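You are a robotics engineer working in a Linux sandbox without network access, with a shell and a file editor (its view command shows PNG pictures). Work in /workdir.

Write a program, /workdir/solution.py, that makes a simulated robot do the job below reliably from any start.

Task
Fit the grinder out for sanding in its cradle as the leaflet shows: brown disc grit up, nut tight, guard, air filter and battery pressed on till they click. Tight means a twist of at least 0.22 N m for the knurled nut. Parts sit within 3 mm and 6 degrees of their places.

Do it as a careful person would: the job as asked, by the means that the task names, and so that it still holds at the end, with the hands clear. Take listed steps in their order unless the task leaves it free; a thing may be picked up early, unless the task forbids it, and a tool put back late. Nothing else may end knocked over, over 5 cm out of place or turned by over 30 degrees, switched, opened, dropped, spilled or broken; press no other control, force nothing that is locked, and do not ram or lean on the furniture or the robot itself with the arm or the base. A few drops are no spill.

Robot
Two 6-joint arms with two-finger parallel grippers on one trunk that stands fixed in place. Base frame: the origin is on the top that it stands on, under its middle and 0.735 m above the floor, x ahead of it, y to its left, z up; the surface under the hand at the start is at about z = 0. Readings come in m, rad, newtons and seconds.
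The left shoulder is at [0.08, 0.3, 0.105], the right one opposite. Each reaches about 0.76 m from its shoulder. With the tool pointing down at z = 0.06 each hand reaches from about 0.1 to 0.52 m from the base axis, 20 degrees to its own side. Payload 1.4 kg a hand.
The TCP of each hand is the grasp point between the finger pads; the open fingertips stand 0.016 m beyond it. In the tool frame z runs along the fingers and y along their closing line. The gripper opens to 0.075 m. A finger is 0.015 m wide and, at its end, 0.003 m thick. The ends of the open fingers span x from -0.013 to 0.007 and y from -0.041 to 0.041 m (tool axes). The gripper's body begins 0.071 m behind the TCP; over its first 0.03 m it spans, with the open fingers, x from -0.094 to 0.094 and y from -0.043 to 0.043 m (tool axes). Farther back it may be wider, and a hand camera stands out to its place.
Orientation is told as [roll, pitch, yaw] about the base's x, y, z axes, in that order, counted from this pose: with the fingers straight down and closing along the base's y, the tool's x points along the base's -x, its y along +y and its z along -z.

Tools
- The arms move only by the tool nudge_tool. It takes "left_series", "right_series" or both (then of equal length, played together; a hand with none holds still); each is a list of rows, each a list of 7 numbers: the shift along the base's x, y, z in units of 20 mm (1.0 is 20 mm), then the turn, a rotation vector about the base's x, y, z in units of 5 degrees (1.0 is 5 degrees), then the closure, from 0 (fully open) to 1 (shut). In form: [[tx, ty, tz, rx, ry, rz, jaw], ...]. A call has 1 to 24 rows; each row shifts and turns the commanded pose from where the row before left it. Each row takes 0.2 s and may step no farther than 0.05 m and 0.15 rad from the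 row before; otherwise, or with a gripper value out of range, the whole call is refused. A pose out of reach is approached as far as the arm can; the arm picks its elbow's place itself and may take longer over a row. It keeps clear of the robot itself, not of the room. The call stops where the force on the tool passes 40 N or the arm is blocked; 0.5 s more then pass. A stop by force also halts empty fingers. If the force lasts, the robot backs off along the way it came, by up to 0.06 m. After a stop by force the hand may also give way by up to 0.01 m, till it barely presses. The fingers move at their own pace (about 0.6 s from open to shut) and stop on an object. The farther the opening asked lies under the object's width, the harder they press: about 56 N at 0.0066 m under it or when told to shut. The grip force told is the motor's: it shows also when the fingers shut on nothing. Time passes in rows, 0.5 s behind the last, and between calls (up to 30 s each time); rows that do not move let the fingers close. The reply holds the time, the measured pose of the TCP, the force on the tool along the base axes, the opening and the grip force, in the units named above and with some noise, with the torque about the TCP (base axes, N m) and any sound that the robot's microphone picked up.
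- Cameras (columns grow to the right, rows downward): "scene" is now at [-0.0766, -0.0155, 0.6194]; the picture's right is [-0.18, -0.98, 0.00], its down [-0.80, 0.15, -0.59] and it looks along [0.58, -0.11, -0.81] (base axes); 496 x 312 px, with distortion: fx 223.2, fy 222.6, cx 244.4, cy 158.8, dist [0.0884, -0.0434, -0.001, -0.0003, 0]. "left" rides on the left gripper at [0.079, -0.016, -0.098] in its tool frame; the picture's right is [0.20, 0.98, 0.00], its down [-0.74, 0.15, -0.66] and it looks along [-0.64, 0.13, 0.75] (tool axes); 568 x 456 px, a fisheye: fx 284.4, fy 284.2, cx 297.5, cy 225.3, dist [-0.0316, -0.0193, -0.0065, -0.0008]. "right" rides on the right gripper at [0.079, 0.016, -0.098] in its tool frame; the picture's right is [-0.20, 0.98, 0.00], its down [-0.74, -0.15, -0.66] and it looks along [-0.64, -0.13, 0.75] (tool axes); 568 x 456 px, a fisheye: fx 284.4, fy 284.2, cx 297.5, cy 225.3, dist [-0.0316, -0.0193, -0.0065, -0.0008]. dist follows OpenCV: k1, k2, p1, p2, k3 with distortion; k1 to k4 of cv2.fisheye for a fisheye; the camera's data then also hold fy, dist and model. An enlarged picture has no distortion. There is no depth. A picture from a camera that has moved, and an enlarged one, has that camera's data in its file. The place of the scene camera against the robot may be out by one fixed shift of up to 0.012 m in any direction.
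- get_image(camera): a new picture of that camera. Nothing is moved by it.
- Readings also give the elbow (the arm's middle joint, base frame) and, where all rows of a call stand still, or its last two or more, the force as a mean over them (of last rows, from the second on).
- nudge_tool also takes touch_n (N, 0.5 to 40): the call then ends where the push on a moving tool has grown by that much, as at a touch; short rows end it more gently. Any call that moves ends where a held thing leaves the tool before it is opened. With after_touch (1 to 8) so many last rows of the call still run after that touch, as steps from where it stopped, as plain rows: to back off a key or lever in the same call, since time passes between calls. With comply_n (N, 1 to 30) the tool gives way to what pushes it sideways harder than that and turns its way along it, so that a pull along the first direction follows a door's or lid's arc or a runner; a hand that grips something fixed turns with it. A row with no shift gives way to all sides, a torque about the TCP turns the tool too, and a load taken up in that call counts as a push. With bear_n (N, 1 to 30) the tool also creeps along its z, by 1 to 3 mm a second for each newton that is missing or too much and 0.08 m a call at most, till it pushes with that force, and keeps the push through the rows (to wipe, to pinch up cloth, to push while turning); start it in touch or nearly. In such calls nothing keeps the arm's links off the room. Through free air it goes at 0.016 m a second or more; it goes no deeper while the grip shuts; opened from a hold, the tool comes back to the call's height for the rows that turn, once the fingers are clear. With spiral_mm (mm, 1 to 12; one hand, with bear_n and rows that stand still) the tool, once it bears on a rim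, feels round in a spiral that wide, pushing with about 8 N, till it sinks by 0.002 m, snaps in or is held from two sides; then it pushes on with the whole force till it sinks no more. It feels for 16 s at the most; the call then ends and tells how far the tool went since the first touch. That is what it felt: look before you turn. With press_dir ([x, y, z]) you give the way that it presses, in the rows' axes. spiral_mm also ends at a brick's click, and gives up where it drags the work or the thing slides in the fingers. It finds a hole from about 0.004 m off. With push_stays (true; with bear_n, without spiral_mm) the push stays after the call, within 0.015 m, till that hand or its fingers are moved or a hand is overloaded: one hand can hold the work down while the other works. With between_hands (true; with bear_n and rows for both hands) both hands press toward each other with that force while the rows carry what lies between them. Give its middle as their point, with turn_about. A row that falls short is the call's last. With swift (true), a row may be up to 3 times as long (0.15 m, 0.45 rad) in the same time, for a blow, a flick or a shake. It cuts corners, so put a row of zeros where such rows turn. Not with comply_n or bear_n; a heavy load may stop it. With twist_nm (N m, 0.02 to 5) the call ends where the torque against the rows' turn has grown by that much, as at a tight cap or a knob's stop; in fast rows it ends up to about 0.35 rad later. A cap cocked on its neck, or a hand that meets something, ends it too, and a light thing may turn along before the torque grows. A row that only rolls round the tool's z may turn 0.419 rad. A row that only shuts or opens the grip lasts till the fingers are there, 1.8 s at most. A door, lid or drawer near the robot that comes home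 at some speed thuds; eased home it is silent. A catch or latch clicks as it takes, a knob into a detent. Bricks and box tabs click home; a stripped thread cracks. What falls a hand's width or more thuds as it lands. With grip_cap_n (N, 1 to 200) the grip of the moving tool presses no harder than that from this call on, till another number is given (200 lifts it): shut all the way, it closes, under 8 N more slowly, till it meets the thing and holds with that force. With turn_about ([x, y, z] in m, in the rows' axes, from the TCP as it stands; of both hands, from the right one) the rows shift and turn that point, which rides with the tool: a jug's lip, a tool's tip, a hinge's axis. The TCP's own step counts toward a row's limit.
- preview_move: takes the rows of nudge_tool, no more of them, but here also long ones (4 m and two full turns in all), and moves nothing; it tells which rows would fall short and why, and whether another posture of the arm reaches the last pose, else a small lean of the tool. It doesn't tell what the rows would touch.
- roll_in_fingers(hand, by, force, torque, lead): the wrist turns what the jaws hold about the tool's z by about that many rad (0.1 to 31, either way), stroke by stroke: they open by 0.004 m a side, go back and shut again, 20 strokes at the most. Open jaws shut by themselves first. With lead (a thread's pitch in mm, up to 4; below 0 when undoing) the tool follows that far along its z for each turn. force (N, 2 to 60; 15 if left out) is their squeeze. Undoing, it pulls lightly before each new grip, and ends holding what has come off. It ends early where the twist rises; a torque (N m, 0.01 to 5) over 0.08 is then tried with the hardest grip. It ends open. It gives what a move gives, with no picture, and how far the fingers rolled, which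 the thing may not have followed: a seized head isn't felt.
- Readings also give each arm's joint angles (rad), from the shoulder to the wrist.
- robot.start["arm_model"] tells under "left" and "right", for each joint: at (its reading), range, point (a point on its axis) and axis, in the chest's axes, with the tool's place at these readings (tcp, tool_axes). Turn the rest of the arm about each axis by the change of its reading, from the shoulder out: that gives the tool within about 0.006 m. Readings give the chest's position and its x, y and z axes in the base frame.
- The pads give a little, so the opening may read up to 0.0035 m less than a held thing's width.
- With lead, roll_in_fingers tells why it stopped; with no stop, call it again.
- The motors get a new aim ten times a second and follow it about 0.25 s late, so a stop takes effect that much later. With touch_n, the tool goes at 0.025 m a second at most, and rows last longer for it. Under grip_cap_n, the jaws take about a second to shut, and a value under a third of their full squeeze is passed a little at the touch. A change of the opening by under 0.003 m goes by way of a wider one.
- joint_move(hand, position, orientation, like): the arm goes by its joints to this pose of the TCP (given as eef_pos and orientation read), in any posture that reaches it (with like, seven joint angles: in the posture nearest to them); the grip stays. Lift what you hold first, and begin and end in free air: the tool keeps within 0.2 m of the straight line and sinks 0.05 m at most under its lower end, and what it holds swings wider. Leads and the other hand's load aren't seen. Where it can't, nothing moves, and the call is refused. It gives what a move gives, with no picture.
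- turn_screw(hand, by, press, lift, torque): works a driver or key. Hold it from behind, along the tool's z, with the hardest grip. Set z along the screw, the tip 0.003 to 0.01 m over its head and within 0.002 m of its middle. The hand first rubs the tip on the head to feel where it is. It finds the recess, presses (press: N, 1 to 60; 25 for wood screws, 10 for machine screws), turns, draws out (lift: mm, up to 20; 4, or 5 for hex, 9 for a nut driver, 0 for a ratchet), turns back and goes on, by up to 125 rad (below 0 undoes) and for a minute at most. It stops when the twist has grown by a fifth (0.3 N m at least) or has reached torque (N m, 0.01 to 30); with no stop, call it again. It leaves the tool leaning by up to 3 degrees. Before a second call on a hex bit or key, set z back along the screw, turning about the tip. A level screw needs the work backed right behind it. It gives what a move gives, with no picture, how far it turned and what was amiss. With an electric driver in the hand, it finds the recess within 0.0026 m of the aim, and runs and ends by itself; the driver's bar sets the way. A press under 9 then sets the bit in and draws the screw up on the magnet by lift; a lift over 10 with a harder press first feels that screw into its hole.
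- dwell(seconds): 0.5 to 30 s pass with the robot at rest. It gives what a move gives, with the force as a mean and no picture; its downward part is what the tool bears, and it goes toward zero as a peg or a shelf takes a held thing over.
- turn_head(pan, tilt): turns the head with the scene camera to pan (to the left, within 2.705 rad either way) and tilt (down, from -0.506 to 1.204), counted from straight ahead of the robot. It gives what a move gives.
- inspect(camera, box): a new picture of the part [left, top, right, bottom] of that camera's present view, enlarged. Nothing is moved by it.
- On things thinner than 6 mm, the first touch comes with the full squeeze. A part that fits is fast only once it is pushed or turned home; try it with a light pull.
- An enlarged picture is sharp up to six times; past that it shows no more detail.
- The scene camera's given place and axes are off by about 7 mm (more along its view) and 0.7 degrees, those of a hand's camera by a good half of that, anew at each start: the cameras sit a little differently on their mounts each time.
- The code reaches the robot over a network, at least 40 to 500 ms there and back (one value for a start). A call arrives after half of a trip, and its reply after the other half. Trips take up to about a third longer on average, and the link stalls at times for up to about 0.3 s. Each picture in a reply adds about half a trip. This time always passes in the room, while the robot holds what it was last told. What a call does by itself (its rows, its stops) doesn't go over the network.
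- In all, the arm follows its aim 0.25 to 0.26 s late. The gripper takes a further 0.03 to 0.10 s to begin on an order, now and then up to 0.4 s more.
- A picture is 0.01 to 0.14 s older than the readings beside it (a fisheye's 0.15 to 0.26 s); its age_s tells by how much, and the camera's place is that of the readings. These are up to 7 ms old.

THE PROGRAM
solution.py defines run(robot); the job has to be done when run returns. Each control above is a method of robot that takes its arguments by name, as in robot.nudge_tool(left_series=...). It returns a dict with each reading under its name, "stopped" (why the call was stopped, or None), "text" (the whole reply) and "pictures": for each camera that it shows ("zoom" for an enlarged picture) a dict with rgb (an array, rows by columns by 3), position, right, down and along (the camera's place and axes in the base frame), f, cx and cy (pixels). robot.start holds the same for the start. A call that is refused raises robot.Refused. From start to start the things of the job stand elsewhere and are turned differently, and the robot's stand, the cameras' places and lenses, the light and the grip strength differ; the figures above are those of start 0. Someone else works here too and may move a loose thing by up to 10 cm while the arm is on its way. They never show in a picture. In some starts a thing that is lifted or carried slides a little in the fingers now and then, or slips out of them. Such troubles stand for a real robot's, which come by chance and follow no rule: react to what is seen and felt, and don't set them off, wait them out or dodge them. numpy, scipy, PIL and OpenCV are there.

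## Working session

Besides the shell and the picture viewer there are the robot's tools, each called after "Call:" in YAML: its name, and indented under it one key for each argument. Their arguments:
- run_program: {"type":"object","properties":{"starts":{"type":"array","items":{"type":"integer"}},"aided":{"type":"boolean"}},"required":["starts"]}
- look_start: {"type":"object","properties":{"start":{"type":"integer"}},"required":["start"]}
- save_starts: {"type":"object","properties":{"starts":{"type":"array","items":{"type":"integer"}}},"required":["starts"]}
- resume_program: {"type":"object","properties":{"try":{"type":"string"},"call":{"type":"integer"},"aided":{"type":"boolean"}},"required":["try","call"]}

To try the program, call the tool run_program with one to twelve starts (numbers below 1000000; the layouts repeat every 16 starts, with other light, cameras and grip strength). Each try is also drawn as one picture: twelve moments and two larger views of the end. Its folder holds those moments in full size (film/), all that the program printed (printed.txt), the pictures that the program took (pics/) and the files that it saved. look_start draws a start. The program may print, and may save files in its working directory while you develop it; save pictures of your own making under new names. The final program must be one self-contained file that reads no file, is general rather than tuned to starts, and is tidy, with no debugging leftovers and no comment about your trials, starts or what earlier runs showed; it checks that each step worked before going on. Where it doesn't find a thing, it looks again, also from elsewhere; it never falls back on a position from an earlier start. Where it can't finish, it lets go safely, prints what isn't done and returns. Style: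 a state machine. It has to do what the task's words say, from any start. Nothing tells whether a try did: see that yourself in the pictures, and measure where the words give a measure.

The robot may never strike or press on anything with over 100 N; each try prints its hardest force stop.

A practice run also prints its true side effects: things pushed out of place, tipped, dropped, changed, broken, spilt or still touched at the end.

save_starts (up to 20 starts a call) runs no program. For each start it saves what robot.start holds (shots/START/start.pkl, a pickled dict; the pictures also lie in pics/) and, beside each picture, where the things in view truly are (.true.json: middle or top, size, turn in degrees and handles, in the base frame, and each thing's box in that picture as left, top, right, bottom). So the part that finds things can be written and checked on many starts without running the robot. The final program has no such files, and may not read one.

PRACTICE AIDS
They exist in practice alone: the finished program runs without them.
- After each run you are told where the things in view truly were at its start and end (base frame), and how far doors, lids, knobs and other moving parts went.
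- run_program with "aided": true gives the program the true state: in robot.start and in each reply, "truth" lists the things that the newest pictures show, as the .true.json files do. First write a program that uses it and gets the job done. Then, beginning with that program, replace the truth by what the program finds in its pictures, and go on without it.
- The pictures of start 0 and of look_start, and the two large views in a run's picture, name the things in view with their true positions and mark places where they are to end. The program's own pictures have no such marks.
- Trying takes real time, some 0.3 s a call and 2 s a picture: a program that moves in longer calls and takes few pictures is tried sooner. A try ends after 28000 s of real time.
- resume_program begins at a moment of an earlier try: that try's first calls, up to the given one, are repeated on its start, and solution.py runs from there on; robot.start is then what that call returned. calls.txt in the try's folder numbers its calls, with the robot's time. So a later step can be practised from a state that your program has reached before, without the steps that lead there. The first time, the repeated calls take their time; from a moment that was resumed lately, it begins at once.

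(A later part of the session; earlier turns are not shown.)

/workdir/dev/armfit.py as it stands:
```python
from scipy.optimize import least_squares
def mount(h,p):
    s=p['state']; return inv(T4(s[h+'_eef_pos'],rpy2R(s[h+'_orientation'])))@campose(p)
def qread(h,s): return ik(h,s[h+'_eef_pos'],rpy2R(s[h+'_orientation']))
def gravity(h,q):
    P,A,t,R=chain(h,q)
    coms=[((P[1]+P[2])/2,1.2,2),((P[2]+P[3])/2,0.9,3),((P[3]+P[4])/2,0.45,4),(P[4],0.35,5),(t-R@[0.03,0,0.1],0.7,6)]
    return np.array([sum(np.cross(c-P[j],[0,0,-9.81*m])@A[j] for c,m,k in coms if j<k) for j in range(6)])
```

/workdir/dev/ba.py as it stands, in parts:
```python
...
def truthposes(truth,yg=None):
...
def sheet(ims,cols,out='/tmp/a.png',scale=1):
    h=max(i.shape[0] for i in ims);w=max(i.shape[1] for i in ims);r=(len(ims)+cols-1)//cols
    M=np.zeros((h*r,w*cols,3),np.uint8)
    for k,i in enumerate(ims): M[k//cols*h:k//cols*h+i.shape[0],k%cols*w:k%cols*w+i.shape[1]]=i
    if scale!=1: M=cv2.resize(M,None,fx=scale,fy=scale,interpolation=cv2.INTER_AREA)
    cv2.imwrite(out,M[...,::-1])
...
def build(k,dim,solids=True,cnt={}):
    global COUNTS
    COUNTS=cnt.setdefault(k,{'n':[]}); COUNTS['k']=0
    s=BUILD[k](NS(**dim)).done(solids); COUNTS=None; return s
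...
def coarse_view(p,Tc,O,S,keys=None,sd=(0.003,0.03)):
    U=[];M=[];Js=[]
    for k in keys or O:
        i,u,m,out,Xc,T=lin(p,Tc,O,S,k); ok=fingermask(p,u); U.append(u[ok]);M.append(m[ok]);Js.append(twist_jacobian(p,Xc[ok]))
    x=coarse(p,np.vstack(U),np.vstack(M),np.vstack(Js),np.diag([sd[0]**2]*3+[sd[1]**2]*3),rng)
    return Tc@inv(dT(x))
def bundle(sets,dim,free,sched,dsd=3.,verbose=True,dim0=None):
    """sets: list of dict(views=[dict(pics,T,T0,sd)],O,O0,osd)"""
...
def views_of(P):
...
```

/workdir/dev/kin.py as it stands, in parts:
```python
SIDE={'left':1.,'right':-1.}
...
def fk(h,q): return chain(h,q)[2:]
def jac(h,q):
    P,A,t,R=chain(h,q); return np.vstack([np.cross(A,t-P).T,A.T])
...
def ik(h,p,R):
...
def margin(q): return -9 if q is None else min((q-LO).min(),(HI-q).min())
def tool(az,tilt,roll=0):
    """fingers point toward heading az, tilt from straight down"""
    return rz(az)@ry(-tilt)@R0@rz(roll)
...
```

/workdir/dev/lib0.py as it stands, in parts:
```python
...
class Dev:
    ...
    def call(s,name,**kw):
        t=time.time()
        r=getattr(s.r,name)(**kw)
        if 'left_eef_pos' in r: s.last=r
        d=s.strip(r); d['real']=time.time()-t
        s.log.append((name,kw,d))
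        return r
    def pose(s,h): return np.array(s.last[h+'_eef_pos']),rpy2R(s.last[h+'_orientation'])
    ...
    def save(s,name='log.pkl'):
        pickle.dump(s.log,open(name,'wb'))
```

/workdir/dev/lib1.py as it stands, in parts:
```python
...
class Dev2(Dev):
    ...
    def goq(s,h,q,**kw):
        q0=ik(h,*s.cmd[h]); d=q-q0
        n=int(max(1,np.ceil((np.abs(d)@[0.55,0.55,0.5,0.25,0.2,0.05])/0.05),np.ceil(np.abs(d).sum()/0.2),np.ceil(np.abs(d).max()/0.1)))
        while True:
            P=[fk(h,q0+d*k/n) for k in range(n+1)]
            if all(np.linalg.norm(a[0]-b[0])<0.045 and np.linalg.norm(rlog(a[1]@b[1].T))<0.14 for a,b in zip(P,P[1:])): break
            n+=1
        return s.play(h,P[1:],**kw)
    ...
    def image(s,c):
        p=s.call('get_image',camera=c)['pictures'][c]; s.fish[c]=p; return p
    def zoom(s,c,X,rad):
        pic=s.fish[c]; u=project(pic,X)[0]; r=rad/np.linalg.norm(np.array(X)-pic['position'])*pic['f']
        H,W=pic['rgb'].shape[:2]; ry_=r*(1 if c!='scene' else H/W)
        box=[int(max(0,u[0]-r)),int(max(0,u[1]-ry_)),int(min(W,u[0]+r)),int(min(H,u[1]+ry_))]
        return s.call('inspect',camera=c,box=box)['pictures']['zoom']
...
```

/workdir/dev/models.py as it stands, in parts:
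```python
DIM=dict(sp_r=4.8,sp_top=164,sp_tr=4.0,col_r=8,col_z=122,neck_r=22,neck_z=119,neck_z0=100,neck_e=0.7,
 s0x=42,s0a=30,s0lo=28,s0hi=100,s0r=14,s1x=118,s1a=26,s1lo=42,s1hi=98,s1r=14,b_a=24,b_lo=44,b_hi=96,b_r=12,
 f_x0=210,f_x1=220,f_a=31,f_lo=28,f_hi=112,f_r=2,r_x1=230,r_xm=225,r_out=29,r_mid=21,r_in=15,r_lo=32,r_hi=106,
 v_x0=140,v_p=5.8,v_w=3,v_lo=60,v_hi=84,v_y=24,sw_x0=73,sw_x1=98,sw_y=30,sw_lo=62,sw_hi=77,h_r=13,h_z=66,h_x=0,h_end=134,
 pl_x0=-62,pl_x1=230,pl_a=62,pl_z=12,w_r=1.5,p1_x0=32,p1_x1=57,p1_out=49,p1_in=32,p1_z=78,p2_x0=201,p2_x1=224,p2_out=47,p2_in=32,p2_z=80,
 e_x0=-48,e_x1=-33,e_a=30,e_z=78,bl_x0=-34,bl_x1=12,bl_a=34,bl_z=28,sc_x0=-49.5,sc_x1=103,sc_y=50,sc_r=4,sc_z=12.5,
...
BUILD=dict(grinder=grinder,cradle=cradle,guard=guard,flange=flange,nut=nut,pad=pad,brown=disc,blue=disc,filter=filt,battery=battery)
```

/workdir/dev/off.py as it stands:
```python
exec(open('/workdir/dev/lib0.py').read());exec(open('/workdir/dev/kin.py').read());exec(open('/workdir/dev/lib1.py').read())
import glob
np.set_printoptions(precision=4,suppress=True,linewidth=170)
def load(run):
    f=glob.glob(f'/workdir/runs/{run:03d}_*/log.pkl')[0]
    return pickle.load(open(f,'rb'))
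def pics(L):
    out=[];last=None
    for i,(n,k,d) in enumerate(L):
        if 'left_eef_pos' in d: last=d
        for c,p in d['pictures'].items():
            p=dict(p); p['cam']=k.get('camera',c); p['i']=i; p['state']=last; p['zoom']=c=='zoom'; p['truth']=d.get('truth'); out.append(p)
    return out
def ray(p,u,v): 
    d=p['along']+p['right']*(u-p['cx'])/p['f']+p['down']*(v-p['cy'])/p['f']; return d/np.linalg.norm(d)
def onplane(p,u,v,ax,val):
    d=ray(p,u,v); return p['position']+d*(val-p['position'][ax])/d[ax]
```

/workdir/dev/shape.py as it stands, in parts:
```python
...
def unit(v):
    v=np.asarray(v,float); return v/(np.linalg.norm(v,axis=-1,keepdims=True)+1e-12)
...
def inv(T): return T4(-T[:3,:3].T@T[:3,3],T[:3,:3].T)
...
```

Call:
run_program:
  starts: [12]
  aided: true

```text
start 12: the program ran to its end; ended at 100 s after 104 calls; force stops 0; side effects: none; picture: runs/005_start12/film.png
truly, at the start (base frame, m): steel flange middle [0.097, 0.07, 0.004], turned -26.0 degrees; red backing pad middle [0.28, 0.24, 0.069], turned -90.0 degrees; brown sanding disc middle [0.42, 0.24, 0.061], turned -90.0 degrees; black guard middle [0.28, -0.272, 0.027], turned 137.0 degrees; knurled nut middle [0.272, -0.019, 0.007], turned 124.0 degrees; orange air filter middle [0.417, -0.274, 0.022], turned -17.0 degrees; battery pack middle [0.503, -0.194, 0.05], turned -141.0 degrees; blue sanding disc middle [0.36, 0.37, 0.061], turned -90.0 degrees; cordless grinder middle [0.411, -0.006, 0.096], turned -90.0 degrees; torch middle [0.67, 0.44, 0.022], turned -102.0 degrees; lid middle [0.67, -0.47, 0.153], turned -80.0 degrees; penetrating oil can middle [0.67, -0.47, 0.081], turned -80.0 degrees; leaflet middle [0.658, -0.048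, 0.133], turned -89.0 degrees
truly, at the end (base frame, m): steel flange middle [0.097, 0.07, 0.004], turned -26.0 degrees; red backing pad middle [0.28, 0.24, 0.069], turned -90.0 degrees; brown sanding disc middle [0.42, 0.24, 0.061], turned -90.0 degrees; black guard middle [0.28, -0.272, 0.027], turned 137.0 degrees; knurled nut middle [0.272, -0.019, 0.007], turned 124.0 degrees; orange air filter middle [0.417, -0.274, 0.022], turned -17.0 degrees; battery pack middle [0.503, -0.194, 0.05], turned -141.0 degrees; cordless grinder middle [0.411, -0.006, 0.096], turned -90.0 degrees; blue sanding disc middle [0.36, 0.37, 0.061], turned -90.0 degrees; leaflet middle [0.658, -0.048, 0.133], turned -89.0 degrees
right hand out of reach, approached as far as the arm can row 6 (row 6: joint 6 at its end (1 is at the shoulder); short by 0.003 m and 0.07 rad)
```

```bash
cd /workdir; cat > /tmp/t.py <<'E'
exec(open('/workdir/dev/ba.py').read());exec(open('/workdir/dev/armfit.py').read())
L=load(5)
for n,k,d in L:
    if 'qc' in d:
        print(' | '.join(str(((d['qc'][h]-qread(h,d))*1000).round(0).astype(int)) for h in SIDE), d['left_force'],d['left_wrist_torque'])
Z=[p for p in pics(L) if p['zoom']]
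sheet([p['rgb'] for p in Z[:6:2]]+[cv2.resize(p['rgb'],None,fx=1.14,fy=1.14) for p in Z[6:]],3)
for p in Z[:6]: print(p['state'][p['cam']+'_finger_gap'])
E
python3 /tmp/t.py
```

```text
[10 19 -4 18 15 10] | [  2 -11  11 -15  -9  -5] [0.3, 2.4, -0.4] [-0.05, -0.05, -0.1]
[ 9 20 -7 23 14 14] | [ 5 -6  7 -9 -3  3] [1.3, 1.9, 1.8] [-0.03, 0.01, -0.08]
[ 11  17 -11  20  16  13] | [ 6 -4  6 -6  3 12] [-0.6, 3.3, -1.3] [-0.05, -0.01, -0.05]
[ 15  15 -13  13  17  15] | [ 5 -1  1  2  7 15] [-1.6, 3.7, -3.9] [-0.07, -0.06, -0.1]
[ 13  19 -18  18  18  14] | [ 5  2  0  5 10  7] [-1.8, 3.5, -3.9] [-0.08, -0.03, -0.12]
[ 16  21 -20  19  21  18] | [ 9  5 -4 11 16 16] [-1.3, 3.3, -2.2] [-0.07, -0.04, -0.07]
[ 12  13 -21  14  15  17] | [ 6 10 -8 18  9 13] [-2.7, 5.4, -6.3] [-0.06, 0.01, -0.08]
[ 11  18 -25  19  13  11] | [  4  13 -12  21   8  10] [-2.2, 4.1, -4.6] [-0.09, -0.04, -0.05]
[  7  13 -19  11   6  -1] | [ 2 10 -9 15  2  1] [-2.7, 4.0, -5.4] [-0.08, 0.0, -0.09]
[  4   9 -16   6   1  -8] | [-3  6 -5  9 -4 -9] [-1.9, 2.4, -3.3] [0.03, 0.02, 0.04]
[  4   5 -10  -3  -3 -11] | [ -4   4  -3   5  -8 -17] [-3.0, 2.3, -4.3] [-0.04, -0.06, 0.07]
[ -1   3  -9  -6 -10 -15] | [ -6  -1   3  -4 -15 -20] [0.3, 1.0, -1.5] [-0.02, 0.04, 0.1]
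[ -3   0  -5 -12 -14 -18] | [ -8  -4   5  -8 -15 -14] [-0.7, 0.4, -1.3] [-0.02, 0.01, 0.1]
[ -5  -6   1 -19 -11 -14] | [ -6  -7   7 -12 -12 -11] [-0.7, -1.2, 0.5] [0.03, 0.06, 0.04]
[ -9  -9   3 -19 -14 -15] | [ -7 -11  11 -15 -12 -14] [-0.7, -1.2, 0.3] [0.06, 0.03, 0.04]
[-12 -12   7 -22 -17 -20] | [ -7 -15  14 -20 -13 -15] [-0.1, -2.0, 0.3] [0.05, 0.02, 0.05]
[-12 -16  12 -14 -11 -17] | [ -9 -17  13 -18 -15 -12] [1.9, -4.2, 4.3] [0.06, 0.05, 0.05]
[-10 -19  14 -18 -11 -21] | [-11 -19  14 -20 -17 -13] [3.2, -4.0, 4.9] [0.07, 0.06, 0.11]
[-11 -15   8 -14 -11 -17] | [-12 -14  10 -18 -17 -18] [2.0, -4.6, 4.9] [0.06, 0.02, 0.07]
[-10 -18  11 -15 -14 -18] | [-14 -17  12 -17 -20 -18] [2.4, -4.4, 3.5] [0.08, 0.05, 0.07]
[-11 -19  16 -19 -13 -16] | [-12 -12  12 -18 -14 -16] [2.2, -5.0, 4.4] [0.01, 0.05, 0.06]
[-12 -18  14 -18 -15 -20] | [-11 -14  13 -18 -15 -14] [3.0, -3.7, 4.7] [0.06, 0.04, 0.11]
[-13 -15   8 -15 -14 -16] | [-11 -17  14 -22 -17 -18] [3.4, -4.2, 4.3] [0.03, 0.04, 0.06]
[-11 -20  12 -18 -16 -17] | [-11 -16  15 -22 -18 -14] [1.8, -4.7, 3.9] [0.06, 0.04, 0.1]
[ -8 -17  10 -14 -10  -9] | [ -8  -8   5 -12 -12  -4] [0.5, -1.5, 1.4] [0.04, 0.04, 0.03]
[ -4 -11   4  -5  -4   1] | [-7 -2  0 -7 -8  3] [0.9, -1.3, 0.8] [0.01, 0.0, 0.03]
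[ 0 -8  0  1  2 10] | [-2  1 -4 -1 -2 12] [1.5, -1.7, 1.4] [0.04, -0.03, -0.01]
[ 2 -4 -3  7  7 14] | [-1  5 -8  5  3 11] [0.1, -0.6, -0.1] [0.0, -0.03, -0.03]
[ 2 -2 -5 11 12 15] | [ 3  7 -9  9 10 13] [0.6, -0.4, -0.1] [-0.01, -0.01, -0.06]
[ 5  1 -7 16 13 12] | [  5  12 -14  16  11  13] [-0.8, 1.7, -2.5] [-0.07, -0.05, -0.11]
[  8   5 -11  18  16  12] | [  8  15 -17  22  16  13] [-1.3, 1.6, -3.8] [-0.08, -0.03, -0.08]
[  9   7 -15  14  16  11] | [  8  18 -20  26  16  12] [-1.9, 3.4, -5.3] [-0.06, -0.04, -0.08]
[  9  11 -19  19  15   9] | [ 10  13 -22  22  15  10] [-2.1, 3.3, -4.0] [-0.04, -0.02, -0.08]
[  9  11 -17  12  15  11] | [  6  16 -24  22  11  15] [-1.9, 3.7, -4.8] [-0.06, -0.02, -0.06]
[ 13  13 -18  15  17  13] | [  4  16 -24  21   5   9] [-2.4, 4.2, -4.0] [-0.02, -0.03, -0.05]
[  9  17 -22  18  11  11] | [  8  16 -23  20  11  17] [-2.4, 3.9, -4.5] [-0.07, -0.03, -0.09]
0.075
0.075
0.0411
0.0411
0.0113
0.0111
```

View /tmp/a.png

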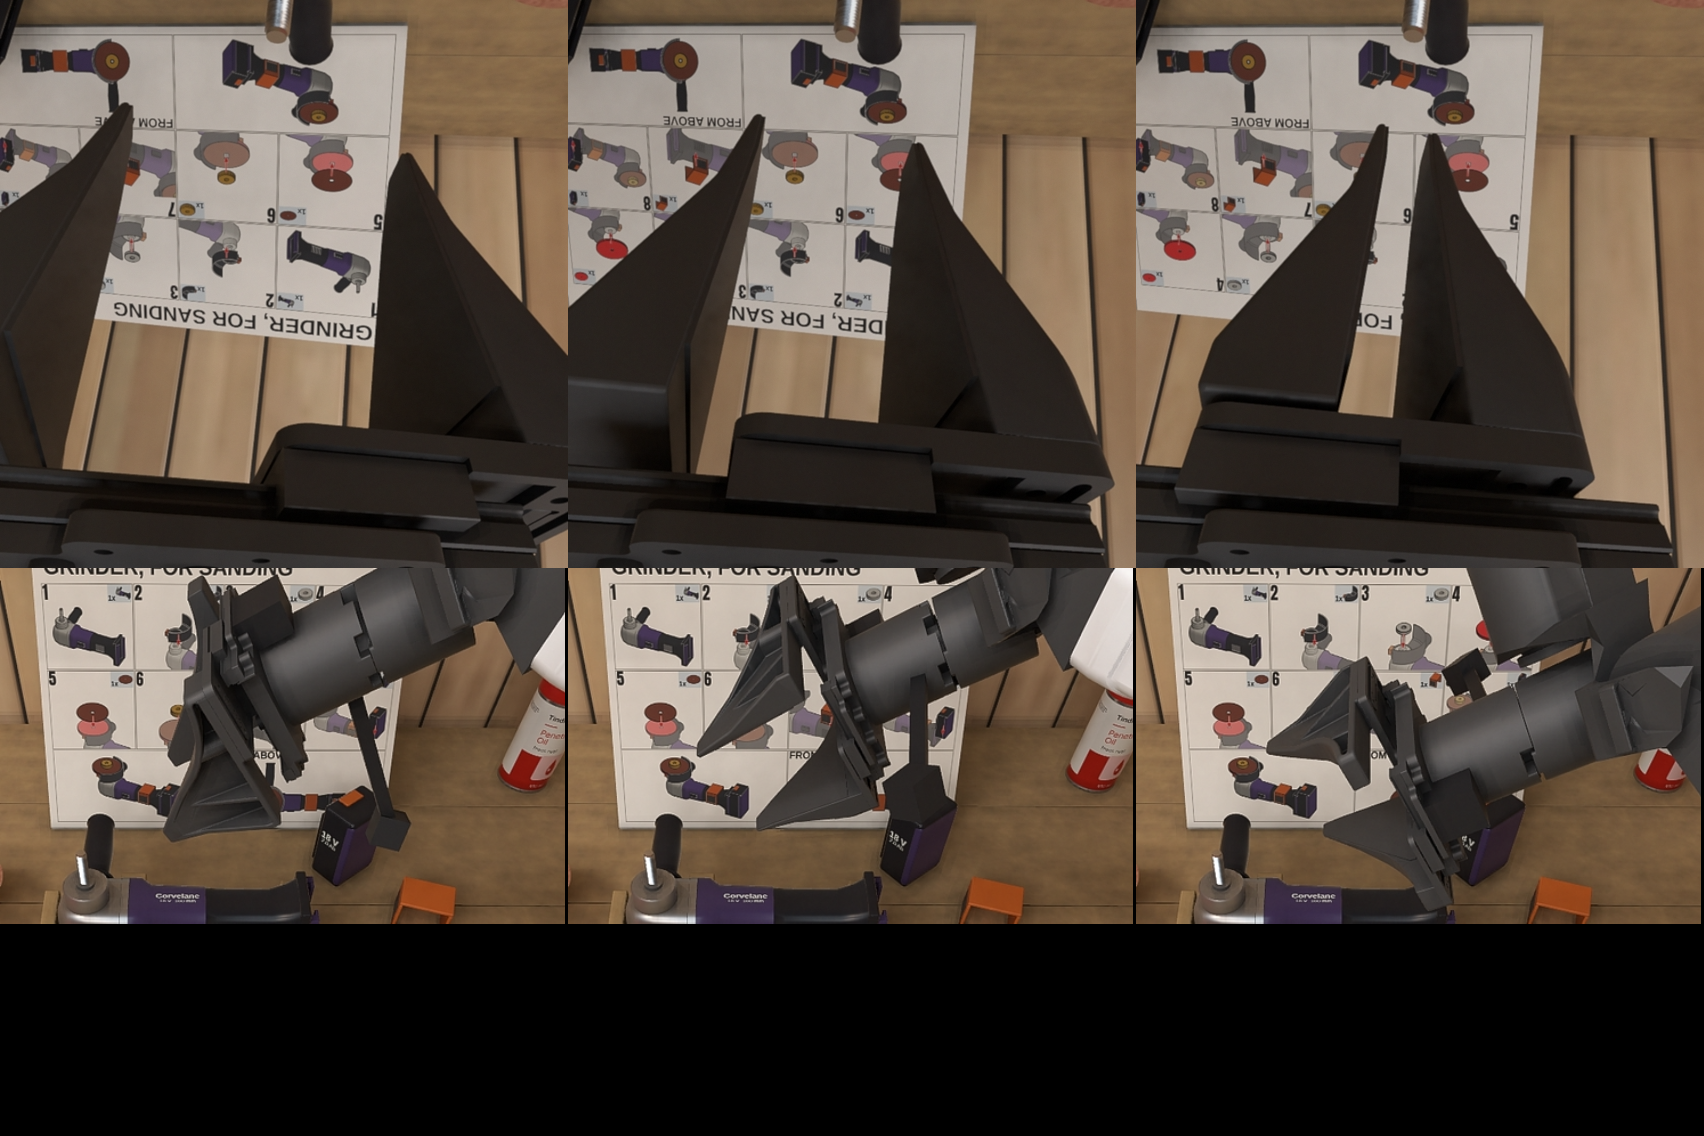

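```bash
cd /workdir; cat > /tmp/t.py <<'E'
exec(open('/workdir/dev/ba.py').read());exec(open('/workdir/dev/armfit.py').read())
L=load(5)
for h in SIDE:
    E=[];Tq=[]
    for n,k,d in L:
        if 'qc' in d:
            q=qread(h,d); E.append(d['qc'][h]-q); Tq.append(-jac(h,q).T@np.r_[d[h+'_force'],d[h+'_wrist_torque']])
    E=np.array(E);Tq=np.array(Tq)
    for j in range(6):
        a=np.polyfit(E[:,j],Tq[:,j],1); print(h,j,a.round(3),np.std(np.polyval(a,E[:,j])-Tq[:,j]).round(3))
st4,dim=pickle.load(open('/tmp/st4.pkl','rb'))
dim.update(w_r=0.5,pl_x1=237,r_xm=220.5,t_x1=-21.5,t_s=14,g_Ri=56,g_z0=12,fi_tt=3)
DIM.update(dim); json.dump({k:round(float(v),2) for k,v in dim.items()},open('/workdir/dev/dim.json','w'))
P=[p for p in pics(L) if p['i']>0 and not p['zoom'] and p['cam']!='scene'][:36];O=truthposes(L[0][2]['truth'])
O={k:O[k] for k in('grinder','cradle','pad','brown','blue','nut','flange')}
S={k:build(k,dim) for k in BUILD}
V=views_of(P); E={}
for v in V:
    h=v['cam']
    if h not in E:
        v['T']=coarse_view(v['pics'][0],v['T'],O,S,sd=(0.005,0.03)); v['T']=coarse_view(v['pics'][0],v['T'],O,S,sd=(0.003,0.01)); E[h]=inv(v['T0'])@v['T']
    v['T']=v['T0']@E[h]
st=dict(views=V,O=O,O0={k:T.copy() for k,T in O.items()},osd={})
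bundle([st],dim,[],[3,2,1,0.7],verbose=False)
for h in SIDE:
  W=[v for v in V if v['cam']==h]; M=mount(h,W[0]['pics'][0]); D0=inv(W[0]['T0'])@W[0]['T']
  for v in W:
    q=qread(h,v['pics'][0]['state']); Tt=v['T']@inv(D0)@inv(M); qt=ik(h,Tt[:3,3],Tt[:3,:3])
    print(h,round(v['q'],2),((q-qread(h,W[0]['pics'][0]['state']))*1000).round(0),((qt-q)*1000).round(1),((Tt[:3,3]-fk(h,q)[0])*1000).round(1))
E
python3 /tmp/t.py
```

```text
left 0 [47.441  0.002] 0.187
left 1 [-30.837  -0.133] 0.426
left 2 [112.561   0.277] 0.496
left 3 [-49.173  -0.06 ] 0.634
left 4 [-12.269   0.016] 0.11
left 5 [9.296 0.024] 0.066
right 0 [33.337  0.092] 0.167
right 1 [-35.033   0.034] 0.227
right 2 [105.886   0.335] 0.516
right 3 [-53.755   0.145] 0.313
right 4 [-10.558  -0.053] 0.105
right 5 [5.545 0.018] 0.042
left 0.67 [0. 0. 0. 0. 0. 0.] [-0.  0. -0.  0. -0.  0.] [-0. -0.  0.]
left 0.68 [ 1. 13. -2. 22.  9. 17.] [ 1.  -3.1  5.3 -2.6  1.8  1.9] [-0.4  0.2 -0.5]
left 0.68 [ 7. 14. -2. 28. 17. 32.] [ 1.2 -3.5  5.5 -4.5  1.3  1.3] [-0.2 -0.1 -0.2]
left 0.68 [19. 24. -4. 40. 37. 56.] [ 2.9 -5.1  7.5 -4.3  3.1  3.6] [-0.8 -0.  -0.4]
left 0.68 [19. 25. -6. 41. 38. 57.] [ 4.2 -6.   8.7 -5.   4.8  6.4] [-1.  -0.2 -0.4]
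left 0.67 [17. 24. -6. 41. 36. 47.] [ 6.3 -3.1  5.2 -3.1  5.8  6.1] [-1.  -0.9 -0.3]
left 0.68 [14. 26. -8. 42. 25. 28.] [ 8.6 -4.9  7.6 -5.   5.9  3.7] [-1.5 -1.3 -0.4]
left 0.68 [14. 25. -7. 33. 20. 15.] [ 8.  -3.2  5.  -2.9  6.5  4.2] [-1.3 -1.1 -0.2]
left 0.67 [ 4. 25. -7. 17.  2. -2.] [ 7.3 -0.5  2.  -1.3  4.6  2.9] [-1.1 -1.4 -0.3]
left 0.68 [ -3.  17.   3.   2.  -8. -22.] [6.9 1.  0.2 0.5 4.3 3. ] [-1.  -1.4 -0.3]
left 0.68 [ -8.   9.   8.  -7. -18. -39.] [ 6.9  0.6  1.9 -0.6  5.5  2.1] [-0.9 -1.2 -0.7]
left 0.66 [-16.   4.  16. -19. -30. -59.] [8.1 0.8 0.6 0.4 7.2 2.9] [-1.  -1.3 -0.4]
left 0.67 [-16.   3.  18. -20. -30. -59.] [ 6.3  1.7 -0.5  1.3  3.3  1.3] [-1.  -1.3 -0.4]
left 0.67 [-15.   2.  18. -20. -29. -54.] [ 5.4  1.8 -0.7  1.2  2.4  0.6] [-0.8 -1.2 -0.4]
left 0.67 [-11.   5.  15. -17. -23. -35.] [ 1.  -1.4  3.3 -2.5  2.6  1. ] [ 0.   0.1 -0.4]
left 0.67 [ -8.   5.  15.  -3. -14. -15.] [ 1.4 -1.9  2.6 -1.   3.   1.6] [-0.3  0.2 -0.1]
left 0.68 [-1.  9.  9. 11. -1.  3.] [ 1.2 -2.3  2.9 -1.3  1.9  0.8] [-0.4  0.1 -0.1]
left 0.68 [ 7. 11.  8. 16. 16. 21.] [ 1.4 -3.1  4.8 -2.4  2.3  2.5] [-0.5  0.2 -0.3]
right 0.67 [0. 0. 0. 0. 0. 0.] [-0. -0.  0. -0. -0.  0.] [-0. -0.  0.]
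right 0.67 [ 7.  2. -1.  1.  2.  6.] [ 0.6 -2.3  0.9 -0.2 -1.3  4. ] [-0.6  0.3  0.4]
right 0.66 [10.  3. -4.  4.  5. 22.] [ 2.  -3.2  3.4 -3.1 -0.7  2.3] [-0.6  0.6  0.1]
right 0.66 [22.  2. -3.  6. 25. 47.] [ 0.6 -3.   1.9 -1.5 -0.3  3. ] [-0.4  0.2  0.4]
right 0.66 [22.  2. -2.  6. 25. 47.] [ 0.6 -2.1  0.8 -1.  -0.6  2.6] [-0.3  0.3  0.4]
right 0.67 [17.  2. -3.  7. 23. 40.] [ 5.8 -2.8  2.1 -2.2  0.6 -1.6] [-0.9  1.4  0.3]
right 0.66 [10.  1. -1.  3.  8. 14.] [ 7.1 -4.3  3.  -1.   0.8 -0.3] [-1.6  1.5  0.4]
right 0.66 [ 4.  1.  0. -1. -2. -1.] [ 7.1 -3.1  2.1 -1.3  2.   0.6] [-1.3  1.5  0.3]
right 0.67 [  2.  -2.   7. -13. -10. -21.] [ 7.5 -1.1  0.2  0.3  2.2 -0.1] [-1.1  1.6  0.2]
right 0.67 [ -3. -11.  16. -27. -19. -34.] [ 6.8 -1.2 -0.3  1.2  3.  -0.3] [-1.1  1.2  0.3]
right 0.66 [-13. -21.  23. -38. -37. -56.] [ 7.4 -1.3 -1.4  0.4  3.4 -0.8] [-0.8  1.5  0.8]
right 0.65 [-20. -26.  28. -46. -46. -74.] [ 8.  -2.1 -0.7  1.   5.3  0. ] [-1.1  1.3  0.7]
right 0.65 [-17. -33.  35. -50. -44. -73.] [ 4.7 -2.1 -0.8  1.8  3.2 -0.9] [-0.8  0.6  0.7]
right 0.65 [-16. -33.  36. -50. -42. -62.] [ 2.9 -0.9 -1.8  2.4  1.  -0.7] [-0.6  0.5  0.7]
right 0.66 [-15. -32.  35. -49. -38. -47.] [ 1.9 -1.4 -1.4  1.3  0.7  1.3] [-0.4  0.4  0.8]
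right 0.66 [-11. -32.  34. -46. -31. -28.] [ 1.8 -2.4 -0.3  0.6  1.6  1.7] [-0.4  0.2  0.7]
right 0.66 [ -2. -23.  31. -31. -14. -12.] [-0.3 -1.9 -2.   2.9 -1.8  4.8] [-0.7  0.1  1. ]
right 0.66 [  4. -15.  23. -17.  -2.   4.] [ 1.2 -2.7  1.7 -2.  -1.3  1.2] [-0.4  0.5  0.4]
```

```bash
cd /workdir; cat > /tmp/t.py <<'E'
exec(open('/workdir/dev/ba.py').read());exec(open('/workdir/dev/armfit.py').read())
L=load(5)
for wt in [1e3,10,3,1,0.3,0.1,1e-3]:
  for key,sl in(('_force',slice(0,3)),('_wrist_torque',slice(3,6))):
    A=[];b=[]
    for h in SIDE:
      for n,k,d in L:
        if 'qc' in d:
            q=qread(h,d); e=d['qc'][h]-q; J=jac(h,q); 
            Jt=J.T; G=np.linalg.solve(Jt.T@Jt+np.diag([0,0,0,1,1,1])*wt**2,Jt.T)
            A.append(-(G*e)[sl]); b.append(d[h+key])
    A=np.vstack(A);b=np.concatenate(b); K,res=np.linalg.lstsq(A,b,rcond=None)[:2]; print(wt,key,K.round(1),np.std(A@K-b).round(3),b.std().round(3))
E
python3 /tmp/t.py
```

```text
1000.0 _force [ 76.9   7.5 168.5 -10.7  26.2  19.1] 1.073 2.785
1000.0 _wrist_torque [   60202.9  2453503.1  1487935.6 10868042.4  5251259.1  4711159.7] 0.025 0.06
10 _force [ 76.8   7.7 167.6 -10.6  26.8  19.3] 1.073 2.785
10 _wrist_torque [  10.8  247.8  149.9 1088.   525.1  475.9] 0.025 0.06
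3 _force [ 75.8   9.5 159.1  -9.9  30.6  17.4] 1.071 2.785
3 _wrist_torque [ 5.2 24.2 14.5 99.2 47.2 47.1] 0.025 0.06
1 _force [ 64.4  29.  115.8   3.3  54.1   5.5] 1.063 2.785
1 _wrist_torque [ 3.8  3.5  2.4 13.   5.4  9.2] 0.025 0.06
0.3 _force [ 47.4  34.9  48.7   1.6 -27.4   7. ] 1.053 2.785
0.3 _wrist_torque [2.1 0.6 0.9 3.5 1.1 4.6] 0.026 0.06
0.1 _force [ 42.9  30.5  40.   -2.7 -17.2   6.1] 1.062 2.785
0.1 _wrist_torque [1.8 0.3 0.7 2.6 0.8 4.1] 0.027 0.06
0.001 _force [ 42.4  30.   38.8  -3.2 -16.2   6. ] 1.064 2.785
0.001 _wrist_torque [1.7 0.3 0.7 2.5 0.8 4. ] 0.027 0.06
```

```bash
cd /workdir
cat > /tmp/t.py <<'E'
exec(open('/workdir/dev/ba.py').read());exec(open('/workdir/dev/armfit.py').read())
L=load(5)
Z=[p for p in pics(L) if p['zoom']]
Zl=Z[:6:2]; M=mount('left',Zl[0]); print(M)
def tri(obs):
    A=[];b=[]
    for k,side,u,v in obs:
        p=Zl[k]; d=M[:3,:3]@unit([(u-p['cx'])/p['f'],(v-p['cy'])/p['f'],1]); o=M[:3,3]-[0,side*p['state']['left_finger_gap']/2,0]
        m=np.array([1,side,1]); o=o*m; d=d*m; N=np.eye(3)-np.outer(d,d); A.append(N); b.append(N@o)
    return (np.linalg.lstsq(np.vstack(A),np.concatenate(b),rcond=None)[0]*1000).round(1)
print('tipL',tri([(0,-1,127,104),(1,-1,193,116),(2,-1,247,125)]),'tipR',tri([(0,1,406,153),(1,1,349,144),(2,1,296,134)]))
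print('inner front base',tri([(0,-1,8,335),(1,-1,104,375)]),'outer kink',tri([(0,-1,92,150),(2,-1,222,183)]),'inner back kink',tri([(0,1,388,190),(1,1,337,180),(2,1,284,172)]))
ims=[np.clip((p['rgb']/255.)**0.5*330-20,0,255).astype(np.uint8) for p in Z[:6]]
sheet(ims[0::2]+ims[1::2],3)
for p in Z[:2]: print(p['f'],p['cx'],p['cy'])
E
python3 /tmp/t.py
```

```text
[[ 0.2034 -0.7381 -0.6432  0.0788]
 [ 0.9791  0.1533  0.1337 -0.0169]
 [-0.0001 -0.657   0.7539 -0.0985]
 [ 0.      0.      0.      1.    ]]
tipL [ 6.9  4.6 13.1] tipR [ 7.2 -2.3 12.5]
inner front base [  4.1   8.  -57.3] outer kink [ 2.6  9.  -5.2] inner back kink [-5.9 -2.6 11.9]
484.6 277.1 196.1
484.6 277.1 196.1
```

View /tmp/a.png

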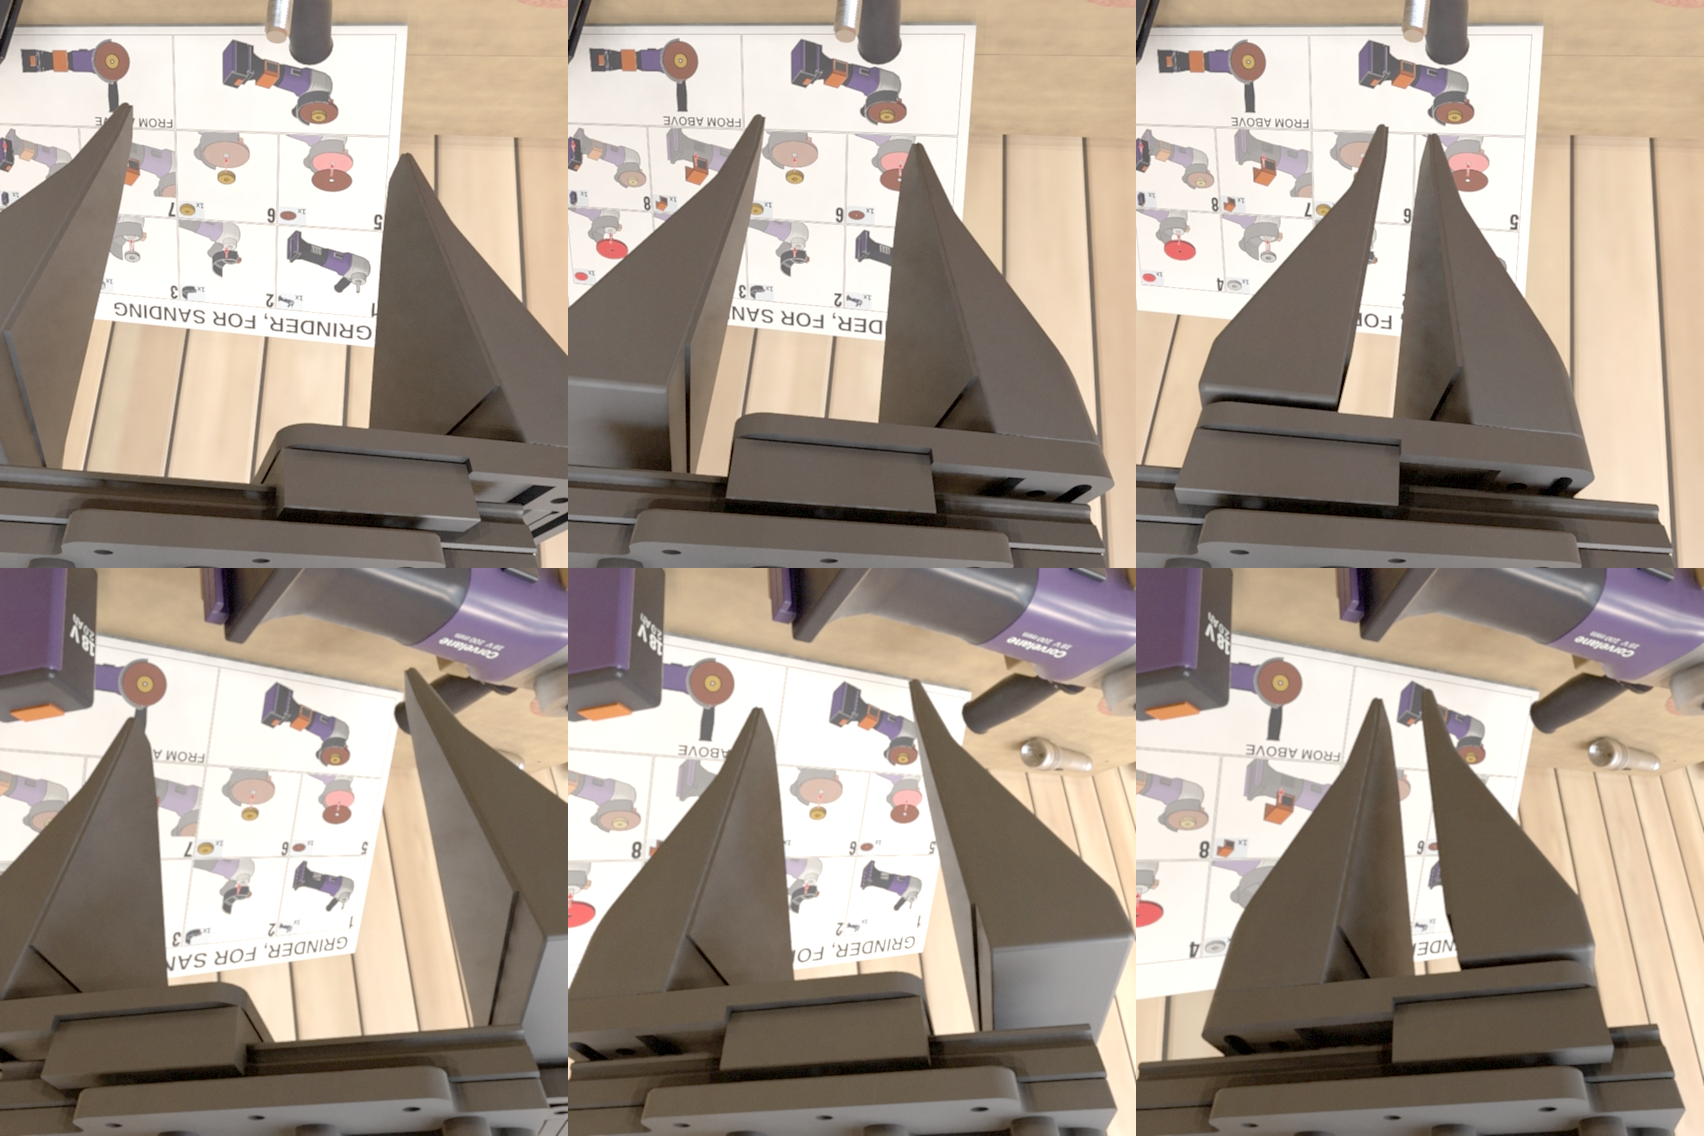

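```bash
cd /workdir; cat > dev/e4.py <<'E'
def run(robot):
    D=Dev2(robot); d=np.radians
    try:
        def via(h,q):
            q0=ik(h,*D.cmd[h]); up=np.array([q0[0],-0.1,1.1,1.2,np.pi/2,0.])
            D.goq(h,up); up[0]=q[0]; D.goq(h,up); D.goq(h,q)
        def at(h,p,az,tilt,rads,roll=0,far=False):
            R=tool(d(az),d(tilt),d(roll)); q=ik(h,np.array(p),R)
            if margin(q)<0.03: print('no',h,p,az,tilt,None if q is None else q.round(2)); return
            if far: via(h,q)
            else: D.goq(h,q)
            D.call('dwell',seconds=0.5)
            D.image(h); print(len(D.log)-1,h,p,az,tilt)
            for Y,r in rads: D.zoom(h,Y,r)
        home={h:np.array([-0.5,-0.1,1.1,1.2,np.pi/2,0.]) for h in SIDE}
        for h in SIDE:
            q=ik(h,*D.cmd[h]); up=home[h].copy(); up[0]=q[0]; D.goq(h,up); D.goq(h,home[h])
        D.call('turn_head',pan=0,tilt=0.95); D.image('scene')
        for X in [[0.36,0.09,0.11],[0.36,-0.1,0.08],[0.272,-0.019,0.01],[0.28,-0.272,0.027],[0.417,-0.274,0.02],[0.503,-0.194,0.05],[0.32,0.3,0.06]]:
            D.zoom('scene',X,0.13)
        at('right',[0.2,0.15,0.2],65,60,[],far=True)
        at('right',[0.23,0.16,0.11],65,70,[([0.28,0.24,0.06],0.06),([0.42,0.24,0.05],0.06),([0.36,0.09,0.13],0.05)])
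        D.zoom('scene',[0.17,0.0,0.15],0.25)
        at('right',[0.2,0.15,0.2],65,60,[])
        at('right',[0.25,-0.05,0.09],55,25,[([0.272,-0.019,0.007],0.03)],far=True)
        at('right',[0.25,-0.05,0.06],55,45,[([0.272,-0.019,0.007],0.03)])
        at('right',[0.36,-0.11,0.15],90,5,[([0.36,-0.13,0.1],0.04)],far=True)
        at('right',[0.36,-0.16,0.16],80,20,[([0.36,-0.13,0.1],0.04)])
        at('right',[0.38,-0.13,0.15],0,5,[([0.36,-0.13,0.1],0.04)])
        at('right',[0.29,-0.26,0.1],30,10,[([0.28,-0.272,0.027],0.07)],far=True)
        at('right',[0.29,-0.26,0.1],-40,25,[([0.28,-0.272,0.027],0.07)])
        at('right',[0.39,-0.27,0.1],-10,40,[([0.417,-0.274,0.022],0.04),([0.503,-0.194,0.05],0.06)],far=True)
        at('right',[0.47,-0.2,0.16],20,20,[([0.503,-0.194,0.05],0.06)],far=True)
        at('right',[0.48,-0.18,0.16],-50,25,[([0.503,-0.194,0.05],0.06)])
        via('right',home['right'])
        at('left',[0.3,0.12,0.2],-50,90,[],roll=90,far=True); D.zoom('scene',[0.22,0.22,0.2],0.25)
        at('left',[0.3,0.12,0.2],-50,30,[([0.36,0.09,0.13],0.05)]); D.zoom('scene',[0.24,0.2,0.3],0.25)
    finally:
        D.save()
E
cat dev/lib0.py dev/kin.py dev/lib1.py dev/e4.py > solution.py
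```

```text
(no output)
```

Call:
run_program:
  starts: [28]
  aided: true

```text
start 28: the program ran to its end; ended at 131 s after 91 calls; force stops 0; side effects: none; picture: runs/006_start28/film.png
truly, at the start (base frame, m): steel flange middle [0.097, 0.07, 0.004], turned -26.0 degrees; red backing pad middle [0.28, 0.24, 0.069], turned -90.0 degrees; brown sanding disc middle [0.42, 0.24, 0.061], turned -90.0 degrees; black guard middle [0.28, -0.272, 0.027], turned 137.0 degrees; knurled nut middle [0.272, -0.019, 0.007], turned 124.0 degrees; orange air filter middle [0.417, -0.274, 0.022], turned -17.0 degrees; battery pack middle [0.503, -0.194, 0.05], turned -141.0 degrees; blue sanding disc middle [0.36, 0.37, 0.061], turned -90.0 degrees; cordless grinder middle [0.411, -0.006, 0.096], turned -90.0 degrees; torch middle [0.67, 0.44, 0.022], turned -102.0 degrees; lid middle [0.67, -0.47, 0.153], turned -80.0 degrees; penetrating oil can middle [0.67, -0.47, 0.081], turned -80.0 degrees; leaflet middle [0.658, -0.048, 0.133], turned -89.0 degrees
truly, at the end (base frame, m): steel flange middle [0.097, 0.07, 0.004], turned -26.0 degrees; red backing pad middle [0.28, 0.24, 0.069], turned -90.0 degrees; brown sanding disc middle [0.42, 0.24, 0.061], turned -90.0 degrees; black guard middle [0.28, -0.272, 0.027], turned 137.0 degrees; knurled nut middle [0.272, -0.019, 0.007], turned 124.0 degrees; orange air filter middle [0.417, -0.274, 0.022], turned -17.0 degrees; battery pack middle [0.503, -0.194, 0.05], turned -141.0 degrees; cordless grinder middle [0.411, -0.006, 0.096], turned -90.0 degrees; blue sanding disc middle [0.36, 0.37, 0.061], turned -90.0 degrees; lid middle [0.67, -0.47, 0.153], turned -80.0 degrees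; leaflet middle [0.658, -0.048, 0.133], turned -89.0 degrees; penetrating oil can middle [0.67, -0.47, 0.081], turned -80.0 degrees
18 right [0.2, 0.15, 0.2] 65 60
21 right [0.23, 0.16, 0.11] 65 70
28 right [0.2, 0.15, 0.2] 65 60
33 right [0.25, -0.05, 0.09] 55 25
37 right [0.25, -0.05, 0.06] 55 45
43 right [0.36, -0.11, 0.15] 90 5
47 right [0.36, -0.16, 0.16] 80 20
51 right [0.38, -0.13, 0.15] 0 5
57 right [0.29, -0.26, 0.1] 30 10
61 right [0.29, -0.26, 0.1] -40 25
67 right [0.39, -0.27, 0.1] -10 40
74 right [0.47, -0.2, 0.16] 20 20
no right [0.48, -0.18, 0.16] -50 25 [0.34 0.63 0.84 1.51 1.98 1.18]
84 left [0.3, 0.12, 0.2] -50 90
89 left [0.3, 0.12, 0.2] -50 30
```

```bash
cd /workdir; cat > /tmp/t.py <<'E'
exec(open('/workdir/dev/ba.py').read())
L=load(6)
Z=[p for p in pics(L) if p['zoom'] and p['cam']!='scene']
g=lambda im: np.clip((im/255.)**0.7*290-10,0,255).astype(np.uint8)
sheet([g(p['rgb']) for p in Z[:12]],4,scale=0.8)
E
python3 /tmp/t.py
```

```text
(no output)
```

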